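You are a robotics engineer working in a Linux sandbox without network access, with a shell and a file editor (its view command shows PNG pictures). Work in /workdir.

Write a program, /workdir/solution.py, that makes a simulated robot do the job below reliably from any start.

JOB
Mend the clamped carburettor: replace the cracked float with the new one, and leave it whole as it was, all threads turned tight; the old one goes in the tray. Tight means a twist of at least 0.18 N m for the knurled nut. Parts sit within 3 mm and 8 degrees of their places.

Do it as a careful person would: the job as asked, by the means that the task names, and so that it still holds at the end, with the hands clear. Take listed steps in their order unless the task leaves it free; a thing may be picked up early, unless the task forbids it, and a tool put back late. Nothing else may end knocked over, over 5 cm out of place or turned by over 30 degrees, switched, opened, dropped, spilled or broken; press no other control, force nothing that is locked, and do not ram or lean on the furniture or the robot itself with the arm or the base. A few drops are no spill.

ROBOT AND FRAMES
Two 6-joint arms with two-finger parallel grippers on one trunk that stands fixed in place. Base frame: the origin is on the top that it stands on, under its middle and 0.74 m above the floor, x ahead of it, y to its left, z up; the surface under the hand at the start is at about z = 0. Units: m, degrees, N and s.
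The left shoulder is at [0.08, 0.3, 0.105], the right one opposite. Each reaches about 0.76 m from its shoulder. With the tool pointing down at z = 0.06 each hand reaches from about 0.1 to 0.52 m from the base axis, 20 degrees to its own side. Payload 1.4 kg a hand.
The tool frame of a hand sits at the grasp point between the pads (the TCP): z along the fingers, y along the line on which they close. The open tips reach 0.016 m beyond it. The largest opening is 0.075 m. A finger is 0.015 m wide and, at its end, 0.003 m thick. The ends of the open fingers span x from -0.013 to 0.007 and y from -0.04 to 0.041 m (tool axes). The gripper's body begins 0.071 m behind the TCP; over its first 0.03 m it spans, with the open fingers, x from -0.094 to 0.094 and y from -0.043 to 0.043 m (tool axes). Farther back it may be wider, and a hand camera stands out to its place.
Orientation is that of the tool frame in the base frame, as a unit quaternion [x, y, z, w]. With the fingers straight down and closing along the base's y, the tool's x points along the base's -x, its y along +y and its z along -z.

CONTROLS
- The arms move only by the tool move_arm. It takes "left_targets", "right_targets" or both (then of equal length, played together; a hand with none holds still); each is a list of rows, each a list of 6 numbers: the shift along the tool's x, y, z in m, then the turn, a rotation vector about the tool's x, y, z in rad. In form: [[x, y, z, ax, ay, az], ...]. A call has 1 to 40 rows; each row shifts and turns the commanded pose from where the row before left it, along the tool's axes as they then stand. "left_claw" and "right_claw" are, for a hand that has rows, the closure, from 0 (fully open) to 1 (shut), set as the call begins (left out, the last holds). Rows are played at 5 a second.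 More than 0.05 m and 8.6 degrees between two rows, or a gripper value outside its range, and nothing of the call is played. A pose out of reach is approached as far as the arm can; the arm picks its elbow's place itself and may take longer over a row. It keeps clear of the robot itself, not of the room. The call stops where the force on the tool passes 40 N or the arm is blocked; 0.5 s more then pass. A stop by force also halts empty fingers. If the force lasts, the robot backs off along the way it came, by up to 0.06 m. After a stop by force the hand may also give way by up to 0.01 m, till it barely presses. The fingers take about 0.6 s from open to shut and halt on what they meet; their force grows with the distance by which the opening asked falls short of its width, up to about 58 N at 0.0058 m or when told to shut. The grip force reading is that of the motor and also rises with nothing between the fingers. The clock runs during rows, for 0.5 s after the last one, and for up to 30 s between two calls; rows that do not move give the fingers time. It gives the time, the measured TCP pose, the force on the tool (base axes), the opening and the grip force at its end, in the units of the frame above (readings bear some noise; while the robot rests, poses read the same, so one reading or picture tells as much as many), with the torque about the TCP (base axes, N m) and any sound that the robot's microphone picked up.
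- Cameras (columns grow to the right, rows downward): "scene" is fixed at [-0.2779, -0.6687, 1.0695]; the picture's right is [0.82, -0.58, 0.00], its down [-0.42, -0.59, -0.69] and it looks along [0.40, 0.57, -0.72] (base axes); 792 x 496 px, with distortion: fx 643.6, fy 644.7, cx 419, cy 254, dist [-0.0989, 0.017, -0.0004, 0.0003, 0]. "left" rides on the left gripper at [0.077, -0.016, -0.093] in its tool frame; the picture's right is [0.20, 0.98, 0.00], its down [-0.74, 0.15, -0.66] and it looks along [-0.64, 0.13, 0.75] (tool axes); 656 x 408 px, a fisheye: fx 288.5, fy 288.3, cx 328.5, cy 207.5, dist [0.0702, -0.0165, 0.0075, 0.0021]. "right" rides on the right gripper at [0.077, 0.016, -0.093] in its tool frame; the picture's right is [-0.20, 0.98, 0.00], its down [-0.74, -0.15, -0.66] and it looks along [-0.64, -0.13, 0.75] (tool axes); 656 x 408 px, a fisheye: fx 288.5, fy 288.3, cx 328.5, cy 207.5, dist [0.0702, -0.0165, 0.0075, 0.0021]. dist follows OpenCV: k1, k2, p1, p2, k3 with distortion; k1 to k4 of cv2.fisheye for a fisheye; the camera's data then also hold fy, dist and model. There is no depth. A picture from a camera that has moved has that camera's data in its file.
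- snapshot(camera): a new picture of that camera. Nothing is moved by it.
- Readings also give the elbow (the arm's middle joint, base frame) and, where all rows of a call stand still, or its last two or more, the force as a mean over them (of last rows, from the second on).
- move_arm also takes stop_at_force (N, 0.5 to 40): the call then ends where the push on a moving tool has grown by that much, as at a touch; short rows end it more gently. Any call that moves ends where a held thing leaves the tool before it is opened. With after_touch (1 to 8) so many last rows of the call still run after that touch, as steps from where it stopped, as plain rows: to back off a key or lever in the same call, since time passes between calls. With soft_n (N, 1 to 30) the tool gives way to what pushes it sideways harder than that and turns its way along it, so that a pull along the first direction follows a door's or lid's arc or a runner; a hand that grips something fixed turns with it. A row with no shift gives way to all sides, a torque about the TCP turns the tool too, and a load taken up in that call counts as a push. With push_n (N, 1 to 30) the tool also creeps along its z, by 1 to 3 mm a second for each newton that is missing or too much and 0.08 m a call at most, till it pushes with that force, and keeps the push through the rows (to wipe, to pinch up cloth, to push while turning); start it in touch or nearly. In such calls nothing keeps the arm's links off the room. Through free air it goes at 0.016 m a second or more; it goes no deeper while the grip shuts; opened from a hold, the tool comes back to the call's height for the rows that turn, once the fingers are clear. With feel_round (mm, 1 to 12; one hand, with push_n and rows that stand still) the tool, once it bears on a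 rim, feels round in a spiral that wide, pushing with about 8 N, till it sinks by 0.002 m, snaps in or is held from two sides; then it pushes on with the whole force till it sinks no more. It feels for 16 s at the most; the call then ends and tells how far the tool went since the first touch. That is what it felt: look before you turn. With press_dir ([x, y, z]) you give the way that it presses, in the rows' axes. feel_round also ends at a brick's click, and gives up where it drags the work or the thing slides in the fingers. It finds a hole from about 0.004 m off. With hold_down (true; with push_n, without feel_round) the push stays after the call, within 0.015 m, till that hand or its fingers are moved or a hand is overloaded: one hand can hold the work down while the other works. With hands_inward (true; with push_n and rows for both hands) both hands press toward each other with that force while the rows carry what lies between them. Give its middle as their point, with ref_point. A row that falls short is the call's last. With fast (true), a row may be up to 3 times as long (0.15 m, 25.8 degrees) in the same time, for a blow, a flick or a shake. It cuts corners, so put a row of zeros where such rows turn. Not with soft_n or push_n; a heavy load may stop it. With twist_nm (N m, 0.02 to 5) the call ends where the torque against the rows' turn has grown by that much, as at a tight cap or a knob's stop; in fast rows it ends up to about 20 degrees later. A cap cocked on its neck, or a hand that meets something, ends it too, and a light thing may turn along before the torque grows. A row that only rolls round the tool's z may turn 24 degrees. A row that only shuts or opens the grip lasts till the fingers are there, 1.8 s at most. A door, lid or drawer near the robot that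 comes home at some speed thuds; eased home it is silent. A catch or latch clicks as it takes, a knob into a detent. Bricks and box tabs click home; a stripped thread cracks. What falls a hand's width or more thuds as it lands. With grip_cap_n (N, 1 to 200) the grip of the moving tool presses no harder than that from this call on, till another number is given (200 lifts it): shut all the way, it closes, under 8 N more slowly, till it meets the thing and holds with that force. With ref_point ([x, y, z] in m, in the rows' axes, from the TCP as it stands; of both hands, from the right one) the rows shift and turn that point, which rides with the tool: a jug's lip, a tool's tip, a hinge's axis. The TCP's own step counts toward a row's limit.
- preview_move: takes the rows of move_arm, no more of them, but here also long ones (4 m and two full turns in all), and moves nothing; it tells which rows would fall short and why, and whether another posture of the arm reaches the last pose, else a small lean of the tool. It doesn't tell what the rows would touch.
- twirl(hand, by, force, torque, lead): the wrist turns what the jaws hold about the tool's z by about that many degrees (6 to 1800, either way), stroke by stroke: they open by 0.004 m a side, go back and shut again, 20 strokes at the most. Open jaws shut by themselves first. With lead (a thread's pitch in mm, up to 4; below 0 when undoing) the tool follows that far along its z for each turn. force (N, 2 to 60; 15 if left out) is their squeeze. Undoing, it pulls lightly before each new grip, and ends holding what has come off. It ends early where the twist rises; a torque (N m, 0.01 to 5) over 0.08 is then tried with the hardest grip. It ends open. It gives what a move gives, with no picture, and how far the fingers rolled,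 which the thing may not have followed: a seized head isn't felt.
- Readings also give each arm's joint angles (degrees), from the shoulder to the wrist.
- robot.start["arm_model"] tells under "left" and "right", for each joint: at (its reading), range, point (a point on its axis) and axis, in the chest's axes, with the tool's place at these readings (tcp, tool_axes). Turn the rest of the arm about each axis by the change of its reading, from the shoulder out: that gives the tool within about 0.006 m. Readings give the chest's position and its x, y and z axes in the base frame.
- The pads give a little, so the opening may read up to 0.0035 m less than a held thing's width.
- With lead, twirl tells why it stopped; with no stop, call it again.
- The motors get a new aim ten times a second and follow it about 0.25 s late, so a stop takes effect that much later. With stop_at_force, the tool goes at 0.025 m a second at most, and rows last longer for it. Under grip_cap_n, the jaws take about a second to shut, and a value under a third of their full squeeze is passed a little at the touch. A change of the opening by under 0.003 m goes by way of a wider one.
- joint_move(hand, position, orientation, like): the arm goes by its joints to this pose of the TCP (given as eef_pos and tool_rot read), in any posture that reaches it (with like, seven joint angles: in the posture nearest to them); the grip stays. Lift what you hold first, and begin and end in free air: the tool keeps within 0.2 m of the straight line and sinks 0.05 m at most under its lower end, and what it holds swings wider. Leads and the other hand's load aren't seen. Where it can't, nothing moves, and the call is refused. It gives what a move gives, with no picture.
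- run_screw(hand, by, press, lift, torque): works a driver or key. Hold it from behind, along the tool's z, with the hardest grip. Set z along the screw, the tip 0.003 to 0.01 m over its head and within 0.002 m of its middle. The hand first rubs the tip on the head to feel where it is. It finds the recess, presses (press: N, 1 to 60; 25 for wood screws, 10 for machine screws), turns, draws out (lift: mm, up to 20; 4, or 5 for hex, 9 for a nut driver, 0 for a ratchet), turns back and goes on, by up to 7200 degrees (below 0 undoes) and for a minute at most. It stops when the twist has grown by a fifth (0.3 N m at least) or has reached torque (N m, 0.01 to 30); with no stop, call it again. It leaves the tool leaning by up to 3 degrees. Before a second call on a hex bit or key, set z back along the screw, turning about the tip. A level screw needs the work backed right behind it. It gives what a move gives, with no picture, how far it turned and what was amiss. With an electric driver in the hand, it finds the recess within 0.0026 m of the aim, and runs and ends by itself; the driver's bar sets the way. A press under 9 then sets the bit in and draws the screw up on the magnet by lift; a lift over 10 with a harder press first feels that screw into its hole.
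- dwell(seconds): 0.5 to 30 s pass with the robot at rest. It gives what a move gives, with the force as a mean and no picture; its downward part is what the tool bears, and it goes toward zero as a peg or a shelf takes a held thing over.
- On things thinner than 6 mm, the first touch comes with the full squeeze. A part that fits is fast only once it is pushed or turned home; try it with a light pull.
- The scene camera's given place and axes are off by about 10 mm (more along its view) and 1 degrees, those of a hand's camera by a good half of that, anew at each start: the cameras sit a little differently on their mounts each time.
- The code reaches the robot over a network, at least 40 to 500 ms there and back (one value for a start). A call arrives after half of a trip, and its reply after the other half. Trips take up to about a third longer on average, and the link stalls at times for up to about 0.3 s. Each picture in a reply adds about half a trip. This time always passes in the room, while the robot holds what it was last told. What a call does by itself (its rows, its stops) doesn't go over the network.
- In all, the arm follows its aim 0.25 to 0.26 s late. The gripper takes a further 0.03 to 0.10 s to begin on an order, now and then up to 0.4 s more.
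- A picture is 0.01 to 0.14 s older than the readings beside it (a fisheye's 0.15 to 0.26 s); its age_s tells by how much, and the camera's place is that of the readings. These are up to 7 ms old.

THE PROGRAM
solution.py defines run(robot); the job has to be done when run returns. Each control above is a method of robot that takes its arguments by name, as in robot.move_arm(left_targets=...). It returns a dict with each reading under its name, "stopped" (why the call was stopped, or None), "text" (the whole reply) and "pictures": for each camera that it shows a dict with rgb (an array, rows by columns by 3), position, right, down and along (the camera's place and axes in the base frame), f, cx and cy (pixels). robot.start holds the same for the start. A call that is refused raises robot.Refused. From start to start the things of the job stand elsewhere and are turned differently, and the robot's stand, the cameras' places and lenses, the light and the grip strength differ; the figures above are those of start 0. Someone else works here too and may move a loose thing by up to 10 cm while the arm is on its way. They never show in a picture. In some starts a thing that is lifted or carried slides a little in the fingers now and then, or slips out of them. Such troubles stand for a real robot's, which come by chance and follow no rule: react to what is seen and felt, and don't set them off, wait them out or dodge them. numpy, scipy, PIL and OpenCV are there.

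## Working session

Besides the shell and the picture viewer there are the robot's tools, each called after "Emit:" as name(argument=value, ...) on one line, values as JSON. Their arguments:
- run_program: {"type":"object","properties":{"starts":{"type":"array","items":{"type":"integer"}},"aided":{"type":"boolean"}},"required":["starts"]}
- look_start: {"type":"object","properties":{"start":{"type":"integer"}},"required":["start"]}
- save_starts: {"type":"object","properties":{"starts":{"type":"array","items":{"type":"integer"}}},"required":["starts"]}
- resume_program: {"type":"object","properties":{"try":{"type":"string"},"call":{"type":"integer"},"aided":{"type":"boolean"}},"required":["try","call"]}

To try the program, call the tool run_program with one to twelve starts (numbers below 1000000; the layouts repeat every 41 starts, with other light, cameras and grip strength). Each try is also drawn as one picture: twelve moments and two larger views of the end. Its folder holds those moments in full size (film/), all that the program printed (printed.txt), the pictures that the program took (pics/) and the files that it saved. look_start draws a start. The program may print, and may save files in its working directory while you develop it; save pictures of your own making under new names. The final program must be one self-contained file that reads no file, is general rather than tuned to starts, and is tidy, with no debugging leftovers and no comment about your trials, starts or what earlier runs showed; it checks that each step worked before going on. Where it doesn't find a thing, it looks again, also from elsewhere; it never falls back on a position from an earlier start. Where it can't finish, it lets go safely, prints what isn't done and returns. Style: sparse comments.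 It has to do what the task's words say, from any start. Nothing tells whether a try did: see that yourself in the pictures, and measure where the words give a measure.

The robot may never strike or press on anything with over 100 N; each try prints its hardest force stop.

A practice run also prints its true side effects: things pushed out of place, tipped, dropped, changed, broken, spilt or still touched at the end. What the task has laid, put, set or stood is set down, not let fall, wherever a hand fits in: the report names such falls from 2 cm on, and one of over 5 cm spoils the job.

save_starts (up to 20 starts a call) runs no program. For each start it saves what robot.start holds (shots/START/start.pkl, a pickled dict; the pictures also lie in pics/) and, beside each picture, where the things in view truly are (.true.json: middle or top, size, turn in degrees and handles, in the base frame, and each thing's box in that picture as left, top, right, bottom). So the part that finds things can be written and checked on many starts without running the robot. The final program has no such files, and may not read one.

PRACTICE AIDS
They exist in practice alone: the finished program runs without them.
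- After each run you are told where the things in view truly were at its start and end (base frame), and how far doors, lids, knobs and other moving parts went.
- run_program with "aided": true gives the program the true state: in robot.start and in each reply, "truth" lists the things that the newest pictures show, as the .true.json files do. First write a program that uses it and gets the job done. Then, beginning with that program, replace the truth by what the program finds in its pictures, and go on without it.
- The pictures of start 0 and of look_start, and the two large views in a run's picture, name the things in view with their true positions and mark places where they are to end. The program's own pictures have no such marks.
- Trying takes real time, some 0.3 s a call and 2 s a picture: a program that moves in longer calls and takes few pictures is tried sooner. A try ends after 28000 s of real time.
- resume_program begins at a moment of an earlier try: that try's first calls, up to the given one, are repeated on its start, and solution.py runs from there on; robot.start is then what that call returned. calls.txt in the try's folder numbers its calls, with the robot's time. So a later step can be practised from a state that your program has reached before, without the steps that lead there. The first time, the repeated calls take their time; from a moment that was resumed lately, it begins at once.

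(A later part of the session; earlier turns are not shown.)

```bash
cd /workdir; ls runs | tail -30; grep -v -E 'truth|carb fit|sight|grip |HELD' runs/022_start61/dbg.txt | head -150 | cut -c1-220
```

```text
017_start1
017_start10
017_start17
017_start2
017_start27
017_start3
017_start30
017_start33
017_start35
017_start7
017_start8
017_start9
018_start10
018_start11
018_start15
018_start18
018_start2
018_start21
018_start3
018_start32
018_start35
018_start4
018_start6
018_start8
019_start60
019_start61
020_start61
021_start6
021_start61
022_start61
[84 229] REPLY move_arm None {'left hand out of reach, approached as far as the arm can': 'row 2 (row 2: joint 4 at its end (1 is at the shoulder); short by 0.008 m and 1.0 degrees)'} widths 0.056 0.075
[84 229] >>> Trying again: the arm was held up.
[88 234] spot nut 1.0 [0.62] 52 [271.47 113.52   4.74] [-0.  0.  1.] 0.615
[88 234] spot nut 0.5 [0.47] 32 [355.02 177.52  13.95] [ 0. -0.  1.] 0.469
[88 234] spot nut 0.47 [0.54] 54 [255.64 218.34  -2.49] [ 0. -0.  1.] 0.451
[88 234] plan nut -11.436 0.0 [-0.  0.  1.]
[90 238] spot nut 1.0 [0.95] 82 [268.08 114.17   9.56] [-0. -0.  1.] 0.951
[91 241] near nut miss [-0.16 -0.91 -0.75]
[92 243] grasp nut miss [ 0.04 -0.42 -0.78] [ 0.5 -0.9 -0.1]
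[93 246] shut nut 0.025
[95 256] REPLY move_arm None {'heard': 'thud'} widths 0.075 0.075
[95 256] #### DROP nut [0.14 0.14] 0.126 23.173
[97 260] spot nut 1.0 [0.78] 46 [18.57 70.82 -1.14] [-0.4  -0.39  0.83] 0.783
[97 260] spot nut 1.0 [0.7] 46 [17.08 70.92 -2.28] [ 0.01 -0.6   0.8 ] 0.696
[97 260] spot nut 1.0 [0.63 0.5 ] 60 [19.28 74.4   1.71] [-0.01 -0.99  0.11] 0.6
[97 260] spot nut 1.0 [0.77] 47 [18.56 71.57 -0.59] [-0.57 -0.08  0.82] 0.766
[97 260] spot nut 1.0 [0.74] 47 [19.2  73.94  3.39] [ 0.82  0.57 -0.08] 0.745
[97 260] spot nut 1.0 [0.74] 46 [16.2  69.02 -5.71] [0.39 0.35 0.85] 0.739
[97 260] spot nut 0.72 [0.63] 46 [259.01 215.02  -3.97] [-0.4   0.43  0.81] 0.441
[97 260] spot nut 0.72 [0.45] 49 [250.47 216.35  16.68] [-1.   -0.01  0.08] 0.449
[97 260] spot nut 0.72 [0.53] 47 [252.1  217.26  14.01] [-0.71 -0.1   0.7 ] 0.532
[97 260] spot nut 0.72 [0.65] 43 [266.36 212.99   2.73] [0.53 0.11 0.84] 0.651
[97 260] spot nut 0.72 [0.67] 45 [259.01 216.03  -3.8 ] [-0.42 -0.39  0.82] 0.466
[97 260] spot nut 0.72 [0.6] 47 [248.65 217.11  17.43] [ 0.47 -0.43  0.77] 0.596
[97 260] spot nut 0.64 [0.82] 38 [197.91  50.7   12.97] [-0.87 -0.5  -0.  ] 0.816
[97 260] spot nut 0.64 [0.64] 44 [190.63  53.4   18.29] [ 0.01 -0.    1.  ] 0.612
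[97 260] spot nut 0.64 [0.79] 38 [198.21  50.08  12.06] [0.87 0.49 0.03] 0.789
[97 260] spot nut 0.64 [0.41 0.5 ] 49 [205.36  34.06  -6.59] [ 0.98  0.16 -0.13] 0.429
[97 260] spot nut 0.64 [0.56] 43 [189.84  56.28  23.29] [-0.99  0.05  0.09] 0.553
[97 260] spot nut 0.64 [0.53] 43 [194.24  47.84  12.07] [-0.71  0.03  0.7 ] 0.5
[97 260] spot nut 0.54 [0.52] 44 [154.14 118.24  -4.99] [ 0.51 -0.85  0.17] 0.476
[97 260] spot nut 0.54 [0.37] 43 [156.08 117.65 -12.49] [ 0.24 -0.95  0.22] 0.339
[97 260] spot nut 0.54 [0.54] 48 [147.42 126.11  20.17] [-0.5   0.83 -0.26] 0.478
[97 260] spot nut 0.54 [0.52] 52 [149.17 129.9   37.42] [0.87 0.5  0.02] 0.494
[97 260] spot nut 0.54 [0.3] 44 [155.5  116.73  -9.74] [ 0.73 -0.68  0.08] 0.25
[97 260] spot nut 0.54 [0.5] 44 [156.18 115.37  -9.9 ] [ 0.37 -0.6   0.71] 0.454
[97 260] spot nut 0.85 [0.6] 48 [224.77 209.73  16.19] [-0.73  0.08 -0.68] 0.604
[97 260] spot nut 0.85 [0.5  0.36] 58 [234.95 213.03  -1.95] [-0.62  0.35 -0.71] 0.466
[97 260] spot nut 0.85 [0.56] 45 [231.77 213.3    3.55] [ 0.7  -0.07  0.71] 0.556
[97 260] spot nut 0.85 [0.42 0.3 ] 70 [234.3  214.86   9.85] [ 0.02  0.01 -1.  ] 0.386
[97 260] spot nut 0.85 [0.49 0.6 ] 62 [227.72 207.62  10.7 ] [-0.59 -0.31 -0.74] 0.516
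[97 260] spot nut 0.85 [0.45] 51 [231.35 214.72  12.71] [-0.02 -0.02  1.  ] 0.437
[97 260] spot nut 0.82 [0.47] 47 [256.37 217.37   8.3 ] [-0.91  0.41  0.05] 0.468
[97 260] spot nut 0.82 [0.68] 47 [249.37 217.1   15.61] [ 0.49 -0.37  0.79] 0.681
[97 260] spot nut 0.82 [0.51] 49 [249.64 217.44  18.  ] [-0.85 -0.51  0.1 ] 0.51
[97 260] spot nut 0.82 [0.62] 47 [258.96 216.96   2.76] [-0.4   0.45  0.8 ] 0.617
[97 260] spot nut 0.82 [0.61] 49 [247.05 216.48  21.04] [-0.69 -0.11  0.71] 0.612
[97 260] spot nut 0.82 [0.58] 48 [253.09 217.28  12.86] [-0.34 -0.28  0.9 ] 0.583
[97 260] spot nut 0.82 [0.84] 38 [196.71  43.16  13.89] [-0.38  0.62 -0.68] 0.815
[97 260] spot nut 0.82 [0.82] 38 [196.97  42.59  12.78] [ 0.37 -0.61  0.69] 0.787
[97 260] spot nut 0.82 [0.53] 43 [190.35  55.36  22.17] [-0.99  0.05  0.1 ] 0.529
[97 260] spot nut 0.82 [0.38 0.62] 52 [201.99  35.8   -1.59] [ 0.97 -0.04 -0.22] 0.442
[97 260] spot nut 0.82 [0.64] 39 [196.99  42.73  10.13] [-0.12  0.58 -0.81] 0.616
[97 260] spot nut 0.82 [0.6] 42 [197.15  43.45   5.33] [-0.7   0.03  0.72] 0.573
[97 260] spot nut 0.42 [0.86] 35 [134.54  83.12 105.87] [-0.93 -0.37 -0.01] 0.857
[97 260] spot nut 0.42 [0.88] 34 [134.3   81.03 104.03] [0.91 0.42 0.07] 0.882
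[97 260] spot nut 0.42 [0.56] 27 [144.09  42.65  55.56] [-0.39  0.92 -0.05] 0.556
[97 260] spot nut 0.42 [0.77] 31 [140.19  64.76  82.98] [-0.97 -0.23  0.08] 0.774
[97 260] spot nut 0.42 [0.61] 28 [134.15  70.69  89.02] [-0.32  0.48 -0.82] 0.607
[97 260] spot nut 0.42 [0.44 0.8 ] 32 [138.64  54.93  69.66] [ 0.43 -0.5  -0.75] 0.5
[97 260] spot nut 0.54 [0.62] 52 [170.45  86.22  62.86] [0.7  0.69 0.19] 0.578
[97 260] spot nut 0.54 [0.61] 49 [171.78  79.9   61.18] [-0.3   0.54 -0.78] 0.441
[97 260] spot nut 0.54 [0.68] 57 [161.34 102.6   83.39] [0.88 0.47 0.  ] 0.678
[97 260] spot nut 0.54 [0.57] 56 [161.57  94.03  81.75] [ 0.35 -0.61  0.71] -0.059
[97 260] spot nut 0.54 [0.7] 60 [159.14 106.52  88.51] [-0.83 -0.54 -0.09] 0.662
[97 260] spot nut 0.54 [0.59] 49 [173.74  76.79  56.89] [-0.23  0.57 -0.79] 0.444
[97 260] spot nut 0.47 [0.89] 35 [134.52  83.45 106.15] [-0.93 -0.36 -0.  ] 0.886
[97 260] spot nut 0.47 [0.67] 30 [150.08  37.54  48.9 ] [0.9  0.44 0.03] 0.667
[97 260] spot nut 0.47 [0.81] 31 [140.02  65.07  83.26] [-0.97 -0.22  0.08] 0.806
[97 260] spot nut 0.47 [0.88] 34 [133.53  81.56 104.67] [ 0.97  0.22 -0.1 ] 0.882
[97 260] spot nut 0.47 [0.51] 35 [146.81  53.57  70.27] [ 0.48  0.88 -0.03] 0.514
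[97 260] spot nut 0.47 [0.67] 27 [133.57  72.3   90.94] [-0.33  0.49 -0.81] 0.667
[97 260] spot nut 0.31 [0.64 0.64] 33 [143.91  41.47  82.1 ] [-0.61 -0.12 -0.78] 0.636
[97 260] spot nut 0.31 [0.52 0.46] 34 [149.98  25.05  67.13] [-0.58 -0.35 -0.73] 0.5
[97 260] spot nut 0.31 [0.57 0.62] 29 [150.72  20.74  59.36] [ 0.   -0.61 -0.79] 0.586
[97 260] spot nut 0.31 [0.53 0.7 ] 27 [142.98  36.35  80.28] [-0.51 -0.86  0.02] 0.593
[97 260] spot nut 0.31 [0.76] 21 [148.55  28.53  69.93] [-0.31  0.52 -0.8 ] 0.0
[97 260] spot nut 0.31 [0.85] 20 [146.41  33.73  72.48] [-0.03  0.62 -0.78] 0.0
[97 260] spot nut 0.43 [0.89] 35 [134.03  81.95 105.07] [0.91 0.41 0.06] 0.886
[97 260] spot nut 0.43 [0.88] 34 [134.33  83.95 106.7 ] [-0.93 -0.36 -0.  ] 0.882
[97 260] spot nut 0.43 [0.82] 34 [133.74  84.4  107.26] [-0.96 -0.29  0.04] 0.824
[97 260] spot nut 0.43 [0.88] 34 [132.9   82.89 106.15] [ 0.97  0.21 -0.11] 0.882
[97 260] spot nut 0.43 [0.7] 27 [132.84  74.22  93.1 ] [-0.32  0.51 -0.8 ] 0.704
[97 260] spot nut 0.43 [0.6] 30 [134.58  69.54  92.33] [-0.38  0.92  0.06] 0.6
[97 260] spot nut 0.47 [0.89] 35 [134.51  83.38 106.13] [-0.93 -0.37 -0.  ] 0.886
[97 260] spot nut 0.47 [0.91] 35 [133.64  83.37 106.62] [0.91 0.4  0.06] 0.914
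[97 260] spot nut 0.47 [0.85] 33 [133.82  84.1  106.91] [-0.96 -0.29  0.04] 0.848
[97 260] spot nut 0.47 [0.47 0.67] 42 [136.34  76.76  98.04] [ 0.84 -0.53  0.07] 0.5
[97 260] spot nut 0.47 [0.88] 34 [132.78  83.11 106.39] [ 0.97  0.21 -0.11] 0.882
[97 260] spot nut 0.47 [0.46 0.6 ] 55 [135.44  81.23 105.34] [-0.66  0.05 -0.75] 0.509
[97 260] plan nut -135.843 0.0 [-0.4  -0.39  0.83]
[98 268] REPLY move_arm None {'left hand out of reach, approached as far as the arm can': "row 11 (row 11: the arm would meet the robot's body; short by 0.009 m and 4.0 degrees)"} widths 0.075 0.075
[98 268] >>> Trying again: the arm was held up.
[103 284] plate 0.666 [0.14 0.08] 120.0
[105 288] spot nut 0.57 [0.41 0.6 ] 42 [ 83.82 105.72   5.28] [0.88 0.47 0.04] 0.273
[105 288] spot nut 0.57 [0.44] 32 [ 89.3  110.59   2.24] [-0.45 -0.43  0.79] 0.265
[105 288] spot nut 0.57 [0.45] 31 [ 88.12 111.73   2.21] [-0.86 -0.5  -0.02] 0.27
[105 288] spot nut 0.57 [0.32] 31 [ 89.69 119.3   -5.06] [0. 0. 1.] 0.146
[105 288] spot nut 0.57 [0.32 0.18] 42 [ 86.72 116.84  -4.49] [0.52 0.85 0.04] 0.104
[105 288] spot nut 0.57 [0.47] 32 [ 88.39 110.83   2.94] [-0.62  0.02  0.78] 0.287
[105 288] spot nut 0.46 [0.6] 30 [ 99.61 107.59  17.63] [-0.39  0.54  0.75] 0.48
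[105 288] spot nut 0.46 [0.45] 29 [105.66 123.24   5.14] [ 0.37 -0.43 -0.82] 0.34
[105 288] spot nut 0.46 [0.45] 29 [106.5  119.85   5.84] [ 1.   -0.02  0.  ] 0.346
[105 288] spot nut 0.46 [0.39] 31 [105.01 117.83   5.23] [-0.58  0.05  0.81] 0.279
[105 288] spot nut 0.46 [0.36] 28 [108.85 127.43   1.99] [ 0.9  -0.44  0.04] 0.255
[105 288] spot nut 0.46 [0.39] 33 [100.73 103.91  16.3 ] [ 0.01 -1.   -0.02] 0.286
[105 288] spot nut 0.33 [0.57 0.  ] 14 [129.4   33.96   9.92] [ 0.02  0.62 -0.79] 0.0
[105 288] spot nut 0.33 [0.47 0.  ] 25 [125.87  31.04  11.66] [0.85 0.52 0.06] 0.121
[105 288] spot nut 0.33 [0.79 0.  ] 18 [129.9   36.66   5.11] [0.53 0.85 0.01] 0.0
[105 288] spot nut 0.33 [0.64 0.  ] 14 [130.06  34.98   9.57] [ 0.01  0.   -1.  ] 0.0
[105 288] spot nut 0.33 [0.47 0.  ] 15 [124.33  21.3   23.06] [-0.    1.    0.02] 0.0
[105 288] spot nut 0.33 [0.44 0.6 ] 21 [126.56  34.54  10.48] [ 0.5  -0.43 -0.76] 0.0
[105 288] spot nut 0.32 [0.26 0.55] 45 [92.85 67.78 20.71] [0.9  0.43 0.08] 0.169
[105 288] spot nut 0.32 [0.43] 35 [106.63  73.24   8.17] [ 0.42 -0.43  0.8 ] 0.188
[105 288] spot nut 0.32 [0.43] 37 [101.87  60.14  22.5 ] [-0.64 -0.01  0.77] 0.201
[105 288] spot nut 0.32 [0.36] 33 [109.92  84.06  -2.01] [ 0.03 -0.6   0.8 ] 0.125
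[105 288] spot nut 0.32 [0.36] 36 [103.72  65.77  16.74] [-0.46 -0.4   0.79] 0.126
[105 288] spot nut 0.32 [0.43] 35 [103.23  63.06  19.18] [ 0.5  -0.87 -0.01] 0.19
[105 288] spot nut 0.63 [0.41 0.6 ] 42 [ 83.52 102.71   7.76] [0.88 0.47 0.05] 0.271
[105 288] spot nut 0.63 [0.28 0.25] 44 [ 84.62 108.01   3.34] [0.56 0.82 0.04] 0.096
[105 288] spot nut 0.63 [0.5  0.17] 46 [76.95 88.69 15.72] [0.05 0.99 0.09] 0.236
[105 288] spot nut 0.63 [0.48] 31 [ 89.08 115.22  -0.77] [-0.63  0.02  0.77] 0.302
[105 288] spot nut 0.63 [0.47] 32 [ 87.14 106.44   7.78] [ 0.51 -0.86 -0.02] 0.293
[105 288] spot nut 0.63 [0.44] 32 [ 88.42 119.43  -4.5 ] [ 0.46 -0.45  0.77] 0.26
[105 288] spot nut 0.6 [0.46] 28 [108.12 137.3   -5.26] [ 0.42 -0.48 -0.77] 0.346
[105 288] spot nut 0.6 [0.57] 28 [106.15 130.64  -0.59] [-0.41  0.49  0.77] 0.453
[105 288] spot nut 0.6 [0.43] 28 [109.15 125.67   2.97] [ 0.99 -0.11  0.06] 0.333
[105 288] spot nut 0.6 [0.41] 29 [110.46 136.76  -8.74] [-0.86 -0.5   0.01] 0.308
[105 288] spot nut 0.6 [0.46] 28 [111.01 131.67  -2.4 ] [-0.99  0.09 -0.04] 0.369
[105 288] spot nut 0.6 [0.43] 30 [107.81 126.57  -1.42] [-0.58  0.03  0.81] 0.327
[105 288] spot nut 0.5 [0.59] 27 [135.05 147.12  -3.81] [ 0.83 -0.56  0.01] -0.18
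[105 288] spot nut 0.5 [0.73] 26 [133.74 149.11  -3.98] [-0.41  0.43  0.8 ] 0.019
[105 288] spot nut 0.5 [0.69] 26 [130.4  139.61   4.35] [ 0.42 -0.48 -0.77] -0.022
[105 288] spot nut 0.5 [0.6] 25 [131.47 132.66   6.9 ] [-0.8   0.59  0.06] -0.185
[105 288] spot nut 0.5 [0.76] 21 [136.08 146.72  -6.13] [ 0.04 -0.64 -0.77] 0.0
[105 288] spot nut 0.5 [0.67] 27 [138.64 151.78 -13.88] [-0.62 -0.09 -0.78] -0.148
[107 298] leaflet 0.282 [0.34 0.35] -86.0
[107 298] tray 0.504 [ 0.2  -0.14] plates [(np.float32(0.42), array([ 0.4 , -0.12])), (np.float32(0.3), array([0.22, 0.43])), (np.float32(0.3), array([ 0.38, -0.11]))]
[107 298] hints [(np.float32(0.29), array([ 0.37, -0.37])), (np.float32(0.28), array([ 0.39, -0.17]))]
[108 305] REPLY move_arm None {'left hand out of reach, approached as far as the arm can': "row 26 (row 26: the arm would meet the robot's body; short by 0.01 m and 3.0 degrees)"} widths 0.075 0.075
[108 305] >>> Trying again: the arm was held up.
[112 314] leaflet 0.284 [0.34 0.35] -86.0
[112 314] tray 0.507 [ 0.2  -0.14] plates [(np.float32(0.41), array([ 0.4 , -0.12])), (np.float32(0.3), array([0.22, 0.43])), (np.float32(0.29), array([0.12, 0.16]))]
[112 314] hints [(np.float32(0.29), array([ 0.37, -0.37])), (np.float32(0.26), array([ 0.39, -0.17]))]
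[114 318] spot nut 0.67 [0.56] 45 [236.64 190.12  -7.45] [-0.59 -0.81 -0.01] 0.556
[114 318] spot nut 0.67 [0.62] 56 [218.45 209.4   34.88] [ 0.59 -0.27  0.76] 0.625
[114 318] spot nut 0.67 [0.49] 51 [225.57 200.7   13.9 ] [-0.05 -0.62  0.79] 0.49
[114 318] spot nut 0.67 [0.62] 56 [218.8  206.81  33.  ] [ 0.66 -0.03  0.75] 0.625
[114 318] spot nut 0.67 [0.51 0.6 ] 64 [230.8  198.33   5.69] [-0.18 -0.98  0.02] 0.531
[114 318] spot nut 0.67 [0.64] 44 [235.91 188.55  -8.2 ] [ 0.55  0.82 -0.11] 0.636
```

```bash
cd /workdir; cat dev/core.py dev/t13.py dev/t21.py dev/t12.py dev/t19.py dev/t20.py dev/t23.py dev/ed.py
```

```text
import glob as _g
for _f in sorted(_g.glob('/workdir/src/[a-z]_*.py')): exec(compile(open(_f).read(),_f,'exec'))
import pickle, json
np.set_printoptions(precision=2,suppress=True,linewidth=170)
def dbg(*a): print(*a)
def read(r,h): return pose(Rotation.from_quat(r[h+'_tool_rot']).as_matrix(),r[h+'_eef_pos'])
def draw(v,items,sc=2,gamma=.8):
    im=cv2.resize((255*(v.rgb[:,:,::-1]/255.)**gamma).astype(np.uint8),None,fx=sc,fy=sc,interpolation=cv2.INTER_CUBIC)
    for uv,col in items:
        for u in uv: cv2.circle(im,tuple(np.round((u+.5)*sc-.5).astype(int)),1,col,-1)
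    return im
def fitpts(f): return np.vstack([f.view.pixels(f.T,e[0]) for e in f.visible()])
def around(im,uv,sc,half):
    c=((uv.min(0)+uv.max(0))/2*sc).astype(int); im=cv2.copyMakeBorder(im,half,half,half,half,0)
    c=np.clip(c,0,[im.shape[1]-2*half,im.shape[0]-2*half])
    return im[c[1]:c[1]+2*half,c[0]:c[0]+2*half].copy()
from mont import mont, pics, crop
def dbg_view(*a): pass
dbg_follow=dbg_held=dbg_view
def load(run):
    out=[]
    for f in sorted(_g.glob(f'/workdir/runs/{run}*/log.pkl')):
        for e in pickle.load(open(f,'rb')):
            if 'picture' in e: e['run']=f.split('/')[-2]; out.append(e)
    return out
def view_of(e):
    v=View(dict(e['picture'],rgb=cv2.imdecode(e['picture']['rgb'],1)))
    if e['kind']=='hand': v.T=e['tool']@e['camera']; cover_fingers(v,inv(e['camera']),e['width'])
    return v
from core import *
import sys
# t13.py run:call ... -> montage of raw pictures
ims=[]
for a in sys.argv[1:]:
    run,n=a.split(':'); L=[e for e in load(run+'*' if False else run) if e['run'].endswith(run.split('_')[1]) and e['n']==int(n)]
    v=view_of(L[0]); im=draw(v,[],1); im=cv2.resize(im,(656,408)); cv2.putText(im,a,(5,20),0,.6,(0,0,255),2); ims.append(im)
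while len(ims)%2: ims.append(ims[0]*0)
cv2.imwrite('/tmp/m.png',np.vstack([np.hstack(ims[i:i+2]) for i in range(0,len(ims),2)]))
from core import *
import sys
# crops round the true nut: t21.py name run:call ...
ims=[]
for a in sys.argv[2:]:
    run,n=a.split(':'); e=[e for e in load(run) if e['run']==run and e['n']==int(n)][0]
    v=view_of(e); t=[t for t in e['truth'] if t['name']==sys.argv[1]][0]
    if not ims: print(t)
    uv=v.pixels(inv(v.T),np.array([t['centre']])); im=around(draw(v,[],4),uv,4,210); cv2.putText(im,a,(5,20),0,.6,(0,0,255),2); ims.append(im)
while len(ims)%3: ims.append(ims[0]*0)
cv2.imwrite('/tmp/m.png',np.vstack([np.hstack(ims[i:i+3]) for i in range(0,len(ims),3)]))
from core import *
import sys
for run in sys.argv[1:]:
    print(run); last=None
    for e in load(run):
        t={x['name']:x for x in e['truth'] or []}.get('carburettor leaflet')
        if t:
            v=(*np.round(t['centre'][:2],3),round(t['yaw']))
            if v!=last: print(' ',e['n'],v,'edge',apply(upright(t['centre'],0,t['yaw']*DEG),[0,-.0965,0]),'est',e.get('leaflet') is not None and (e['leaflet'][:2,3],heading(e['leaflet'])/DEG),'prev seen',lastn if last else None)
            last=v; lastn=e['n']
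from core import *
import sys
# overlay of carb + held fits: t19.py run:call ...
ims=[]; P={p.name:p for p in make_parts()}
for a in sys.argv[1:]:
    run,n=a.split(':'); e=[e for e in load(run) if e['run']==run and e['n']==int(n)][0]
    v=view_of(e); items=[]
    if e['load']:
        part=P[e['load']]
        f=Fit(v,part.model,inv(e['camera'])@e['grip'],[4*MM,.5*MM,4*MM,.3*DEG,DEG,1e-4],9); items.append((fitpts(f),(0,255,0)))
        v.cover(v.hidden,f.T,part.solid,3)
    f=Fit(v,carburettor_model([P[n] for n in e['mounted']]),inv(v.T)@e['carb'],[.01]*3+[3*DEG]*3,12); items.append((fitpts(f),(0,0,255)))
    print(a,f.shares,e['truth'] and [(t['name'],t['centre'],t['tilt']) for t in e['truth'] if t['name'] in('clamped carburettor','knurled nut','float cup')])
    im=draw(v,items,3); im=around(im,fitpts(f),3,330); ims.append(im)
while len(ims)%2: ims.append(ims[0]*0)
cv2.imwrite('/tmp/m.png',np.vstack([np.hstack(ims[i:i+2]) for i in range(0,len(ims),2)]))
from core import *
import sys, time
from multiprocessing import Pool
P={p.name:p for p in make_parts()}
NAME={'nut':'knurled nut','cup':'float cup'}
def one(e):
    v=view_of(e); part=P[e['load']]
    f=Fit(v,part.model,inv(e['camera'])@e['grip'],[4*MM,.5*MM,4*MM,.3*DEG,DEG,1e-4],9)
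    G=f.T if f.support>.35 else inv(e['camera'])@e['grip']
    v.cover(v.hidden,G,part.solid,3)
    tr={t['name']:t for t in e['truth']}; t=tr.get(NAME.get(part.name,part.name))
    if not t or 'clamped carburettor' not in tr: return
    want=np.array(t['centre'])-[*tr['clamped carburettor']['centre'][:2],0]
    model=carburettor_model([P[n] for n in e['mounted']]); sp=[.01]*3+[3*DEG]*3
    t0=time.time(); f0=Fit(v,model,inv(v.T)@e['carb'],sp,12); t1=time.time()
    fs=[f0]+[Fit(v,model,nudge(f0.T,np.r_[0,0,0,a*DEG,b*DEG,0]),sp,0,(4,3,2,2)) for a,b in((0,0),(2,0),(-2,0),(0,2),(0,-2))]
    t2=time.time()
    def err(f):
        C=e['carb']; T=C@inv(f.T)@G
        return ((apply(T,UP*part.height/2)-C[:3,3]-want)@e['tool'][:3,:3]*1000)
    b=best(fs); b2=max(fs,key=lambda f:np.mean(f.shares)+f.support)
    return e['run'],e['n'],part.name,err(f0),err(b),err(b2),np.array(f0.shares),np.array(b2.shares),t1-t0,t2-t1
E_=[e for r in sys.argv[1:] for e in load(r) if e['kind']=='hand' and e['load'] and e['caller']=='sight' and e['truth']]
with Pool(6) as p: R=[r for r in p.map(one,E_) if r]
for r in R:
    if max(np.hypot(*r[k][:2]) for k in (3,4,5))>2.5: print(*r[:8])
for n in P:
    for k in (3,4,5):
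        A=np.array([r[k] for r in R if r[2]==n]); print(n,k,len(A),'mean',np.median(A,0),'sd',A.std(0))
print(np.mean([r[8] for r in R]),np.mean([r[9] for r in R]))
from core import *
import re,sys,glob as _g
num=lambda s:np.array([float(x) for x in s.split()])
for f in sorted(sum([_g.glob(f'/workdir/runs/{r}*/dbg.txt') for r in sys.argv[1:]],[])):
    run=f.split('/')[-2]; L={e['n']:e for e in pickle.load(open(f.replace('dbg.txt','log.pkl'),'rb'))}; st={}
    for l in open(f):
        n=int(l[1:].split()[0]) if l[0]=='[' else 0
        m=re.search(r'HELD ERR nut tool axes \[(.*)\]',l)
        if m: st['err']=num(m[1]); st['e']=L[n]
        m=re.search(r'grip nut \[[^\]]*\] \[([^\]]*)\]',l)
        if m: st['grip']=num(m[1])
        m=re.search(r'nut down \[([^\]]*)\] \[(.*)\]',l)
        if m: st['down']=num(m[1]); st['F']=num(m[2])
        m=re.search(r'pull ([-\d.]+)',l)
        if m and 'down' in st:
            R=st['e']['tool'][:3,:3]; true=st['down'][:2]-(R@st['err'])[:2]; ecc=(R@np.r_[st['grip'][:2]-st['err'][:2]*0+[1,0],0])[:2]
            a=-np.linspace(0,200,21)*DEG; z=complex(*true)-complex(*ecc)+complex(*ecc)*np.exp(1j*a)
            t=[t for t in st['e']['truth'] if t['name']=='knurled nut'][0]
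            print(run,n,'CAUGHT' if float(m[1])<3 else 'missed','off %.1f'%np.hypot(*true),'tool',(np.r_[true,0]@R)[:2],'ecc %.1f'%np.hypot(*ecc),'min %.1f'%np.abs(z).min(),'tilt',t['tilt'],'z',st['down'][2],'F',st['F'][2]); del st['down']
def sub(f,a,b):
    f='/workdir/src/'+f; s=open(f).read(); assert s.count(a)==1,(f,s.count(a),a); open(f,'w').write(s.replace(a,b))
def cut(f,a,b,new):
    "replace from marker a up to (not including) marker b"
    f='/workdir/src/'+f; s=open(f).read(); assert s.count(a)==1,(f,s.count(a),a); i=s.index(a); j=s.index(b,i+1) if b else len(s); open(f,'w').write(s[:i]+new+s[j:])
```

```bash
cd /workdir; grep -h "HELD ERR" runs/018*/dbg.txt runs/021*/dbg.txt runs/017*/dbg.txt | python -c "
import sys,re,numpy as np
np.set_printoptions(precision=2,suppress=True)
D={}
for l in sys.stdin:
    m=re.search(r'HELD ERR (.*) tool axes \[(.*)\]',l); D.setdefault(m[1],[]).append([float(x) for x in m[2].split()])
for k,v in D.items():
    v=np.array(v); print(k,len(v),'med',np.median(v,0),'mad',1.48*np.median(abs(v-np.median(v,0)),0),'p90',np.percentile(abs(v-np.median(v,0)),90,0))
"; for r in 018_start10 018_start35 017_start10 017_start35; do echo == $r; grep -E '>>>|REPLY' runs/$r/dbg.txt | cut -c1-200 | head -14; done
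```

```text
nut 58 med [-0.97  0.1   0.34] mad [1.04 0.75 0.84] p90 [3.43 1.26 1.43]
cup 66 med [-1.14  0.19  0.84] mad [0.71 0.37 0.85] p90 [1.03 0.62 1.29]
cracked float 24 med [-0.62  0.07  0.12] mad [0.7  0.39 0.41] p90 [0.84 0.59 0.86]
new float 21 med [-0.66  0.07 -0.11] mad [0.36 0.49 0.58] p90 [1.   0.59 0.99]
== 018_start10
[49 133] REPLY move_arm stopped in row 13 (left hand): the held thing left the tool; the commanded pose is now the measured one {'heard': 'thud'} widths 0.001 0.075
[49 133] >>> Trying again: the nut slipped from the fingers.
[61 159] >>> Trying again: the fingers missed the nut.
[63 162] >>> Trying again: the nut is out of the right hand's reach.
[72 183] >>> Trying again: the fingers missed the nut.
[80 196] >>> Trying again: the fingers missed the nut.
[88 209] >>> Trying again: the fingers missed the nut.
[90 213] >>> Trying again: the nut is out of the left hand's reach.
[95 228] >>> Trying again: the nut has been moved.
[95 228] >>> GAVE UP too many tries went wrong
== 018_start35
[124 287] REPLY move_arm stopped in row 9 (left hand): the held thing left the tool; the commanded pose is now the measured one {} widths 0.005 0.075
[124 287] >>> Trying again: the nut slipped from the fingers.
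[142 322] >>> Trying again: the thread did not catch.
[149 343] >>> Trying again: the thread did not catch.
[156 363] >>> Trying again: the thread did not catch.
[162 381] >>> Trying again: the thread did not catch.
[170 404] >>> Trying again: the thread did not catch.
[178 426] >>> Trying again: the thread did not catch.
[186 449] >>> Trying again: the thread did not catch.
[186 449] >>> GAVE UP too many tries went wrong
== 017_start10
[49 122] REPLY move_arm stopped in row 8 (left hand): the held thing left the tool; the commanded pose is now the measured one {}
[49 122] >>> Trying again: the hand was held up at the nut.
[56 134] >>> Trying again: the fingers missed the nut.
[61 142] >>> Trying again: the fingers missed the nut.
[66 149] >>> Trying again: the fingers missed the nut.
[71 156] >>> Trying again: the fingers missed the nut.
[76 163] >>> Trying again: the fingers missed the nut.
[81 170] REPLY move_arm None {'heard': 'thud'}
[81 170] >>> Trying again: the fingers missed the nut.
[86 177] >>> Trying again: the fingers missed the nut.
[86 177] >>> GAVE UP too many tries went wrong
== 017_start35
[75 194] >>> Trying again: the tray was not where it had been.
[82 217] >>> Trying again: the tray was not where it had been.
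[86 232] REPLY move_arm stopped in row 18 (left hand): the held thing left the tool; the commanded pose is now the measured one {'heard': 'thud'}
[86 232] >>> Trying again: the cracked float slipped from the fingers.
[107 286] >>> Trying again: the tray was not where it had been.
[114 310] >>> Trying again: the tray was not where it had been.
[121 333] >>> Trying again: the tray was not where it had been.
[128 356] >>> Trying again: the tray was not where it had been.
[135 379] >>> Trying again: the tray was not where it had been.
[135 379] >>> GAVE UP too many tries went wrong
```

```bash
cd /workdir/dev; python t13.py 022_start61:97 022_start61:114; grep -E '>>>|plan|truth' ../runs/022_start61/dbg.txt | sed -n 1,60p | cut -c1-200
```

```text
[84 229] >>> Trying again: the arm was held up.
[88 234]   truth new[248, 197, 0] float[248, 319, 0] knurl[275, 102, 0] crack[179, -146, 4] tray[178, -145, 0]
[88 234] plan nut -11.436 0.0 [-0.  0.  1.]
[90 238]   truth new[248, 197, 0] float[248, 319, 0] knurl[275, 102, 0] tray[178, -145, 0]
[97 260]   truth new[248, 197, 0] float[248, 319, 0] knurl[22, 59, 0] tray[178, -145, 0]
[97 260] plan nut -135.843 0.0 [-0.4  -0.39  0.83]
[98 268] >>> Trying again: the arm was held up.
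[103 284]   truth new[248, 197, 0] float[248, 319, 0] knurl[22, 59, 0] crack[179, -146, 4] tray[178, -145, 0]
[105 288]   truth new[248, 197, 0] float[248, 319, 0] knurl[22, 59, 0] crack[179, -146, 4] tray[178, -145, 0]
[108 305] >>> Trying again: the arm was held up.
[114 318]   truth new[248, 197, 0] float[248, 319, 0] crack[179, -146, 4] tray[178, -145, 0]
[116 325]   truth new[248, 197, 0] float[248, 319, 0] crack[179, -146, 4] tray[178, -145, 0]
[120 337]   truth new[248, 197, 0] float[248, 319, 0] crack[179, -146, 4] tray[178, -145, 0]
[120 337] >>> Trying again: the nut was not where it had been.
[122 342]   truth new[248, 197, 0] float[248, 319, 0] crack[179, -146, 4] tray[178, -145, 0]
[122 342] plan nut 0.475 0.0 [0.6  0.01 0.8 ]
[124 349]   truth float[248, 319, 0] crack[179, -146, 4] tray[178, -145, 0]
[124 349] >>> Trying again: the nut has been moved.
[126 353]   truth new[248, 197, 0] float[248, 319, 0] crack[179, -146, 4] tray[178, -145, 0]
[130 366]   truth new[248, 197, 0] float[248, 319, 0] crack[179, -146, 4] tray[178, -145, 0]
[132 371]   truth new[248, 197, 0] float[248, 319, 0] crack[179, -146, 4] tray[178, -145, 0]
[132 371] >>> Trying again: the nut was not where it had been.
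[134 377]   truth new[248, 197, 0] float[248, 319, 0] knurl[22, 59, 0] crack[179, -146, 4] tray[178, -145, 0]
[134 377] >>> Trying again: the nut is out of the left hand's reach.
[137 392]   truth new[248, 197, 0] float[248, 319, 0] knurl[22, 59, 0] crack[179, -146, 4] tray[178, -145, 0]
[137 392] plan nut -28.079 0.0 [ 0.88 -0.47  0.03]
[139 405]   truth new[248, 197, 0] float[248, 319, 0] knurl[22, 59, 0] crack[179, -146, 4] tray[178, -145, 0]
[139 405] plan nut 120.3 0.0 [ 0.5  -0.86  0.14]
[141 420]   truth new[248, 197, 0] float[248, 319, 0] knurl[22, 59, 0] crack[179, -146, 4] tray[178, -145, 0]
[141 420] >>> Trying again: the nut has been moved.
[143 425]   truth new[248, 197, 0] float[248, 319, 0] knurl[22, 59, 0] crack[179, -146, 4] tray[178, -145, 0]
[143 425] plan nut -26.252 0.0 [-0.9   0.44 -0.  ]
[144 436] >>> Trying again: the arm was held up.
[144 436] >>> RESULT nut GAVE UP too many tries went wrong
[149 451]   truth new[248, 197, 0] float[248, 319, 0] knurl[22, 59, 0] crack[179, -146, 4] tray[178, -145, 0]
[149 451] plan cup 7.26 0.0 [0. 0. 1.]
[151 455]   truth new[248, 197, 0] float[248, 319, 0] knurl[22, 59, 0] crack[179, -146, 4] tray[178, -145, 0]
[158 477]   truth new[248, 197, 0] float[245, 60, 0] knurl[22, 59, 0] crack[179, -146, 4] tray[178, -145, 0]
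[158 477] plan cup 8.808 0.0 [-0. -0.  1.]
[160 489]   truth new[248, 197, 0] float[245, 60, 0] knurl[22, 59, 0] crack[179, -146, 4] tray[178, -145, 0]
[165 506]   truth new[248, 197, 0] float[245, 317, 132] knurl[22, 59, 0] crack[179, -146, 4] tray[178, -145, 0]
[170 516]   truth new[248, 197, 0] float[248, 317, 0] knurl[22, 59, 0] crack[179, -146, 4] tray[178, -145, 0]
[170 516] >>> RESULT cup calls 156 170 ([0.248, 0.317, 0.017], 0)
[172 520]   truth new[248, 197, 0] float[248, 317, 0] knurl[22, 59, 0] crack[179, -146, 4] tray[178, -145, 0]
[172 520] plan new float -27.329 0.0 [-0. -0.  1.]
[174 523]   truth new[248, 197, 0] float[248, 317, 0] knurl[22, 59, 0] crack[179, -146, 4] tray[178, -145, 0]
[181 545]   truth new[210, 120, 0]T180 float[248, 317, 0] knurl[22, 59, 0] crack[179, -146, 4] tray[178, -145, 0]
[181 545] plan new float 9.275 0.0 [-0. -0.  1.]
[183 553]   truth new[210, 120, 0]T180 float[248, 317, 0] knurl[22, 59, 0] crack[179, -146, 4] tray[178, -145, 0]
[188 567]   truth new[227, 189, 133]T179 float[248, 317, 0] knurl[22, 59, 0] crack[179, -146, 4] tray[178, -145, 0]
[193 576]   truth new[226, 189, 0]T180 float[248, 317, 0] knurl[22, 59, 0] crack[179, -146, 4] tray[178, -145, 0]
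[193 576] >>> RESULT new calls 179 193 ([0.226, 0.189, 0.011], 180)
[195 580]   truth new[226, 189, 0]T180 float[248, 317, 0] knurl[22, 59, 0] crack[179, -146, 4] tray[178, -145, 0]
[195 580] plan cup 6.567 0.0 [0. 0. 1.]
[197 583]   truth new[226, 189, 0]T180 float[248, 317, 0] knurl[22, 59, 0] crack[179, -146, 4] tray[178, -145, 0]
[204 604]   truth new[226, 189, 0]T180 float[77, 121, 0] knurl[22, 59, 0] crack[179, -146, 4] tray[178, -145, 0]
[204 604] plan cup -175.584 0.0 [-0.  0.  1.]
[206 616]   truth new[226, 189, 0]T180 float[77, 121, 0] knurl[22, 59, 0] crack[179, -146, 4] tray[178, -145, 0]
[206 616] plan cup -52.07 0.0 [0.02 0.   1.  ]
[208 625]   truth new[226, 189, 0]T180 float[77, 121, 0] knurl[22, 59, 0] crack[179, -146, 4] tray[178, -145, 0]
```

View /tmp/m.png

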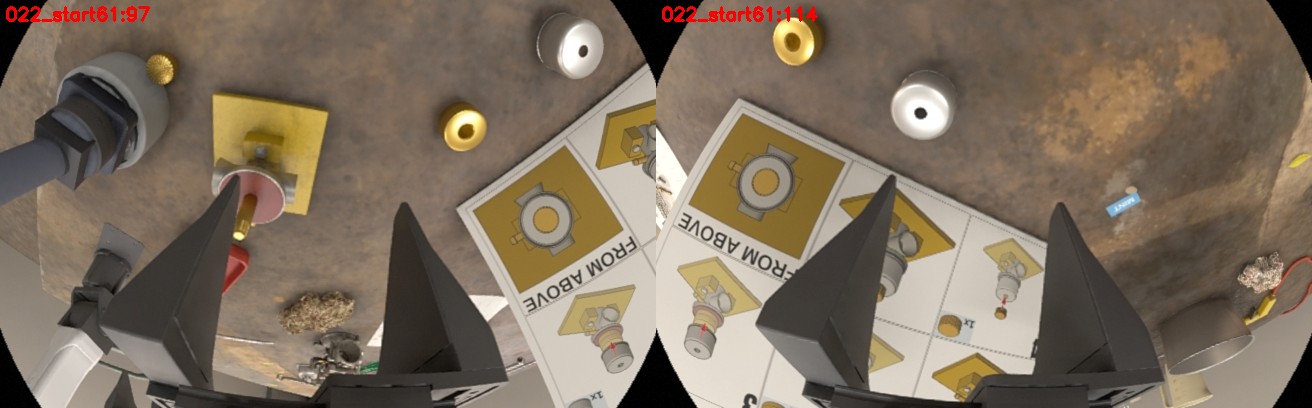

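```bash
cd /workdir/dev; python t21.py 'new float' 022_start61:172 022_start61:174 022_start61:181 022_start61:183 022_start61:193
```

```text
{'name': 'new float', 'centre': [0.248, 0.197, 0.011], 'size': [0.041, 0.041, 0.022], 'yaw': -26.0, 'tilt': 0, 'foot_top_z': [0.0, 0.022]}
```

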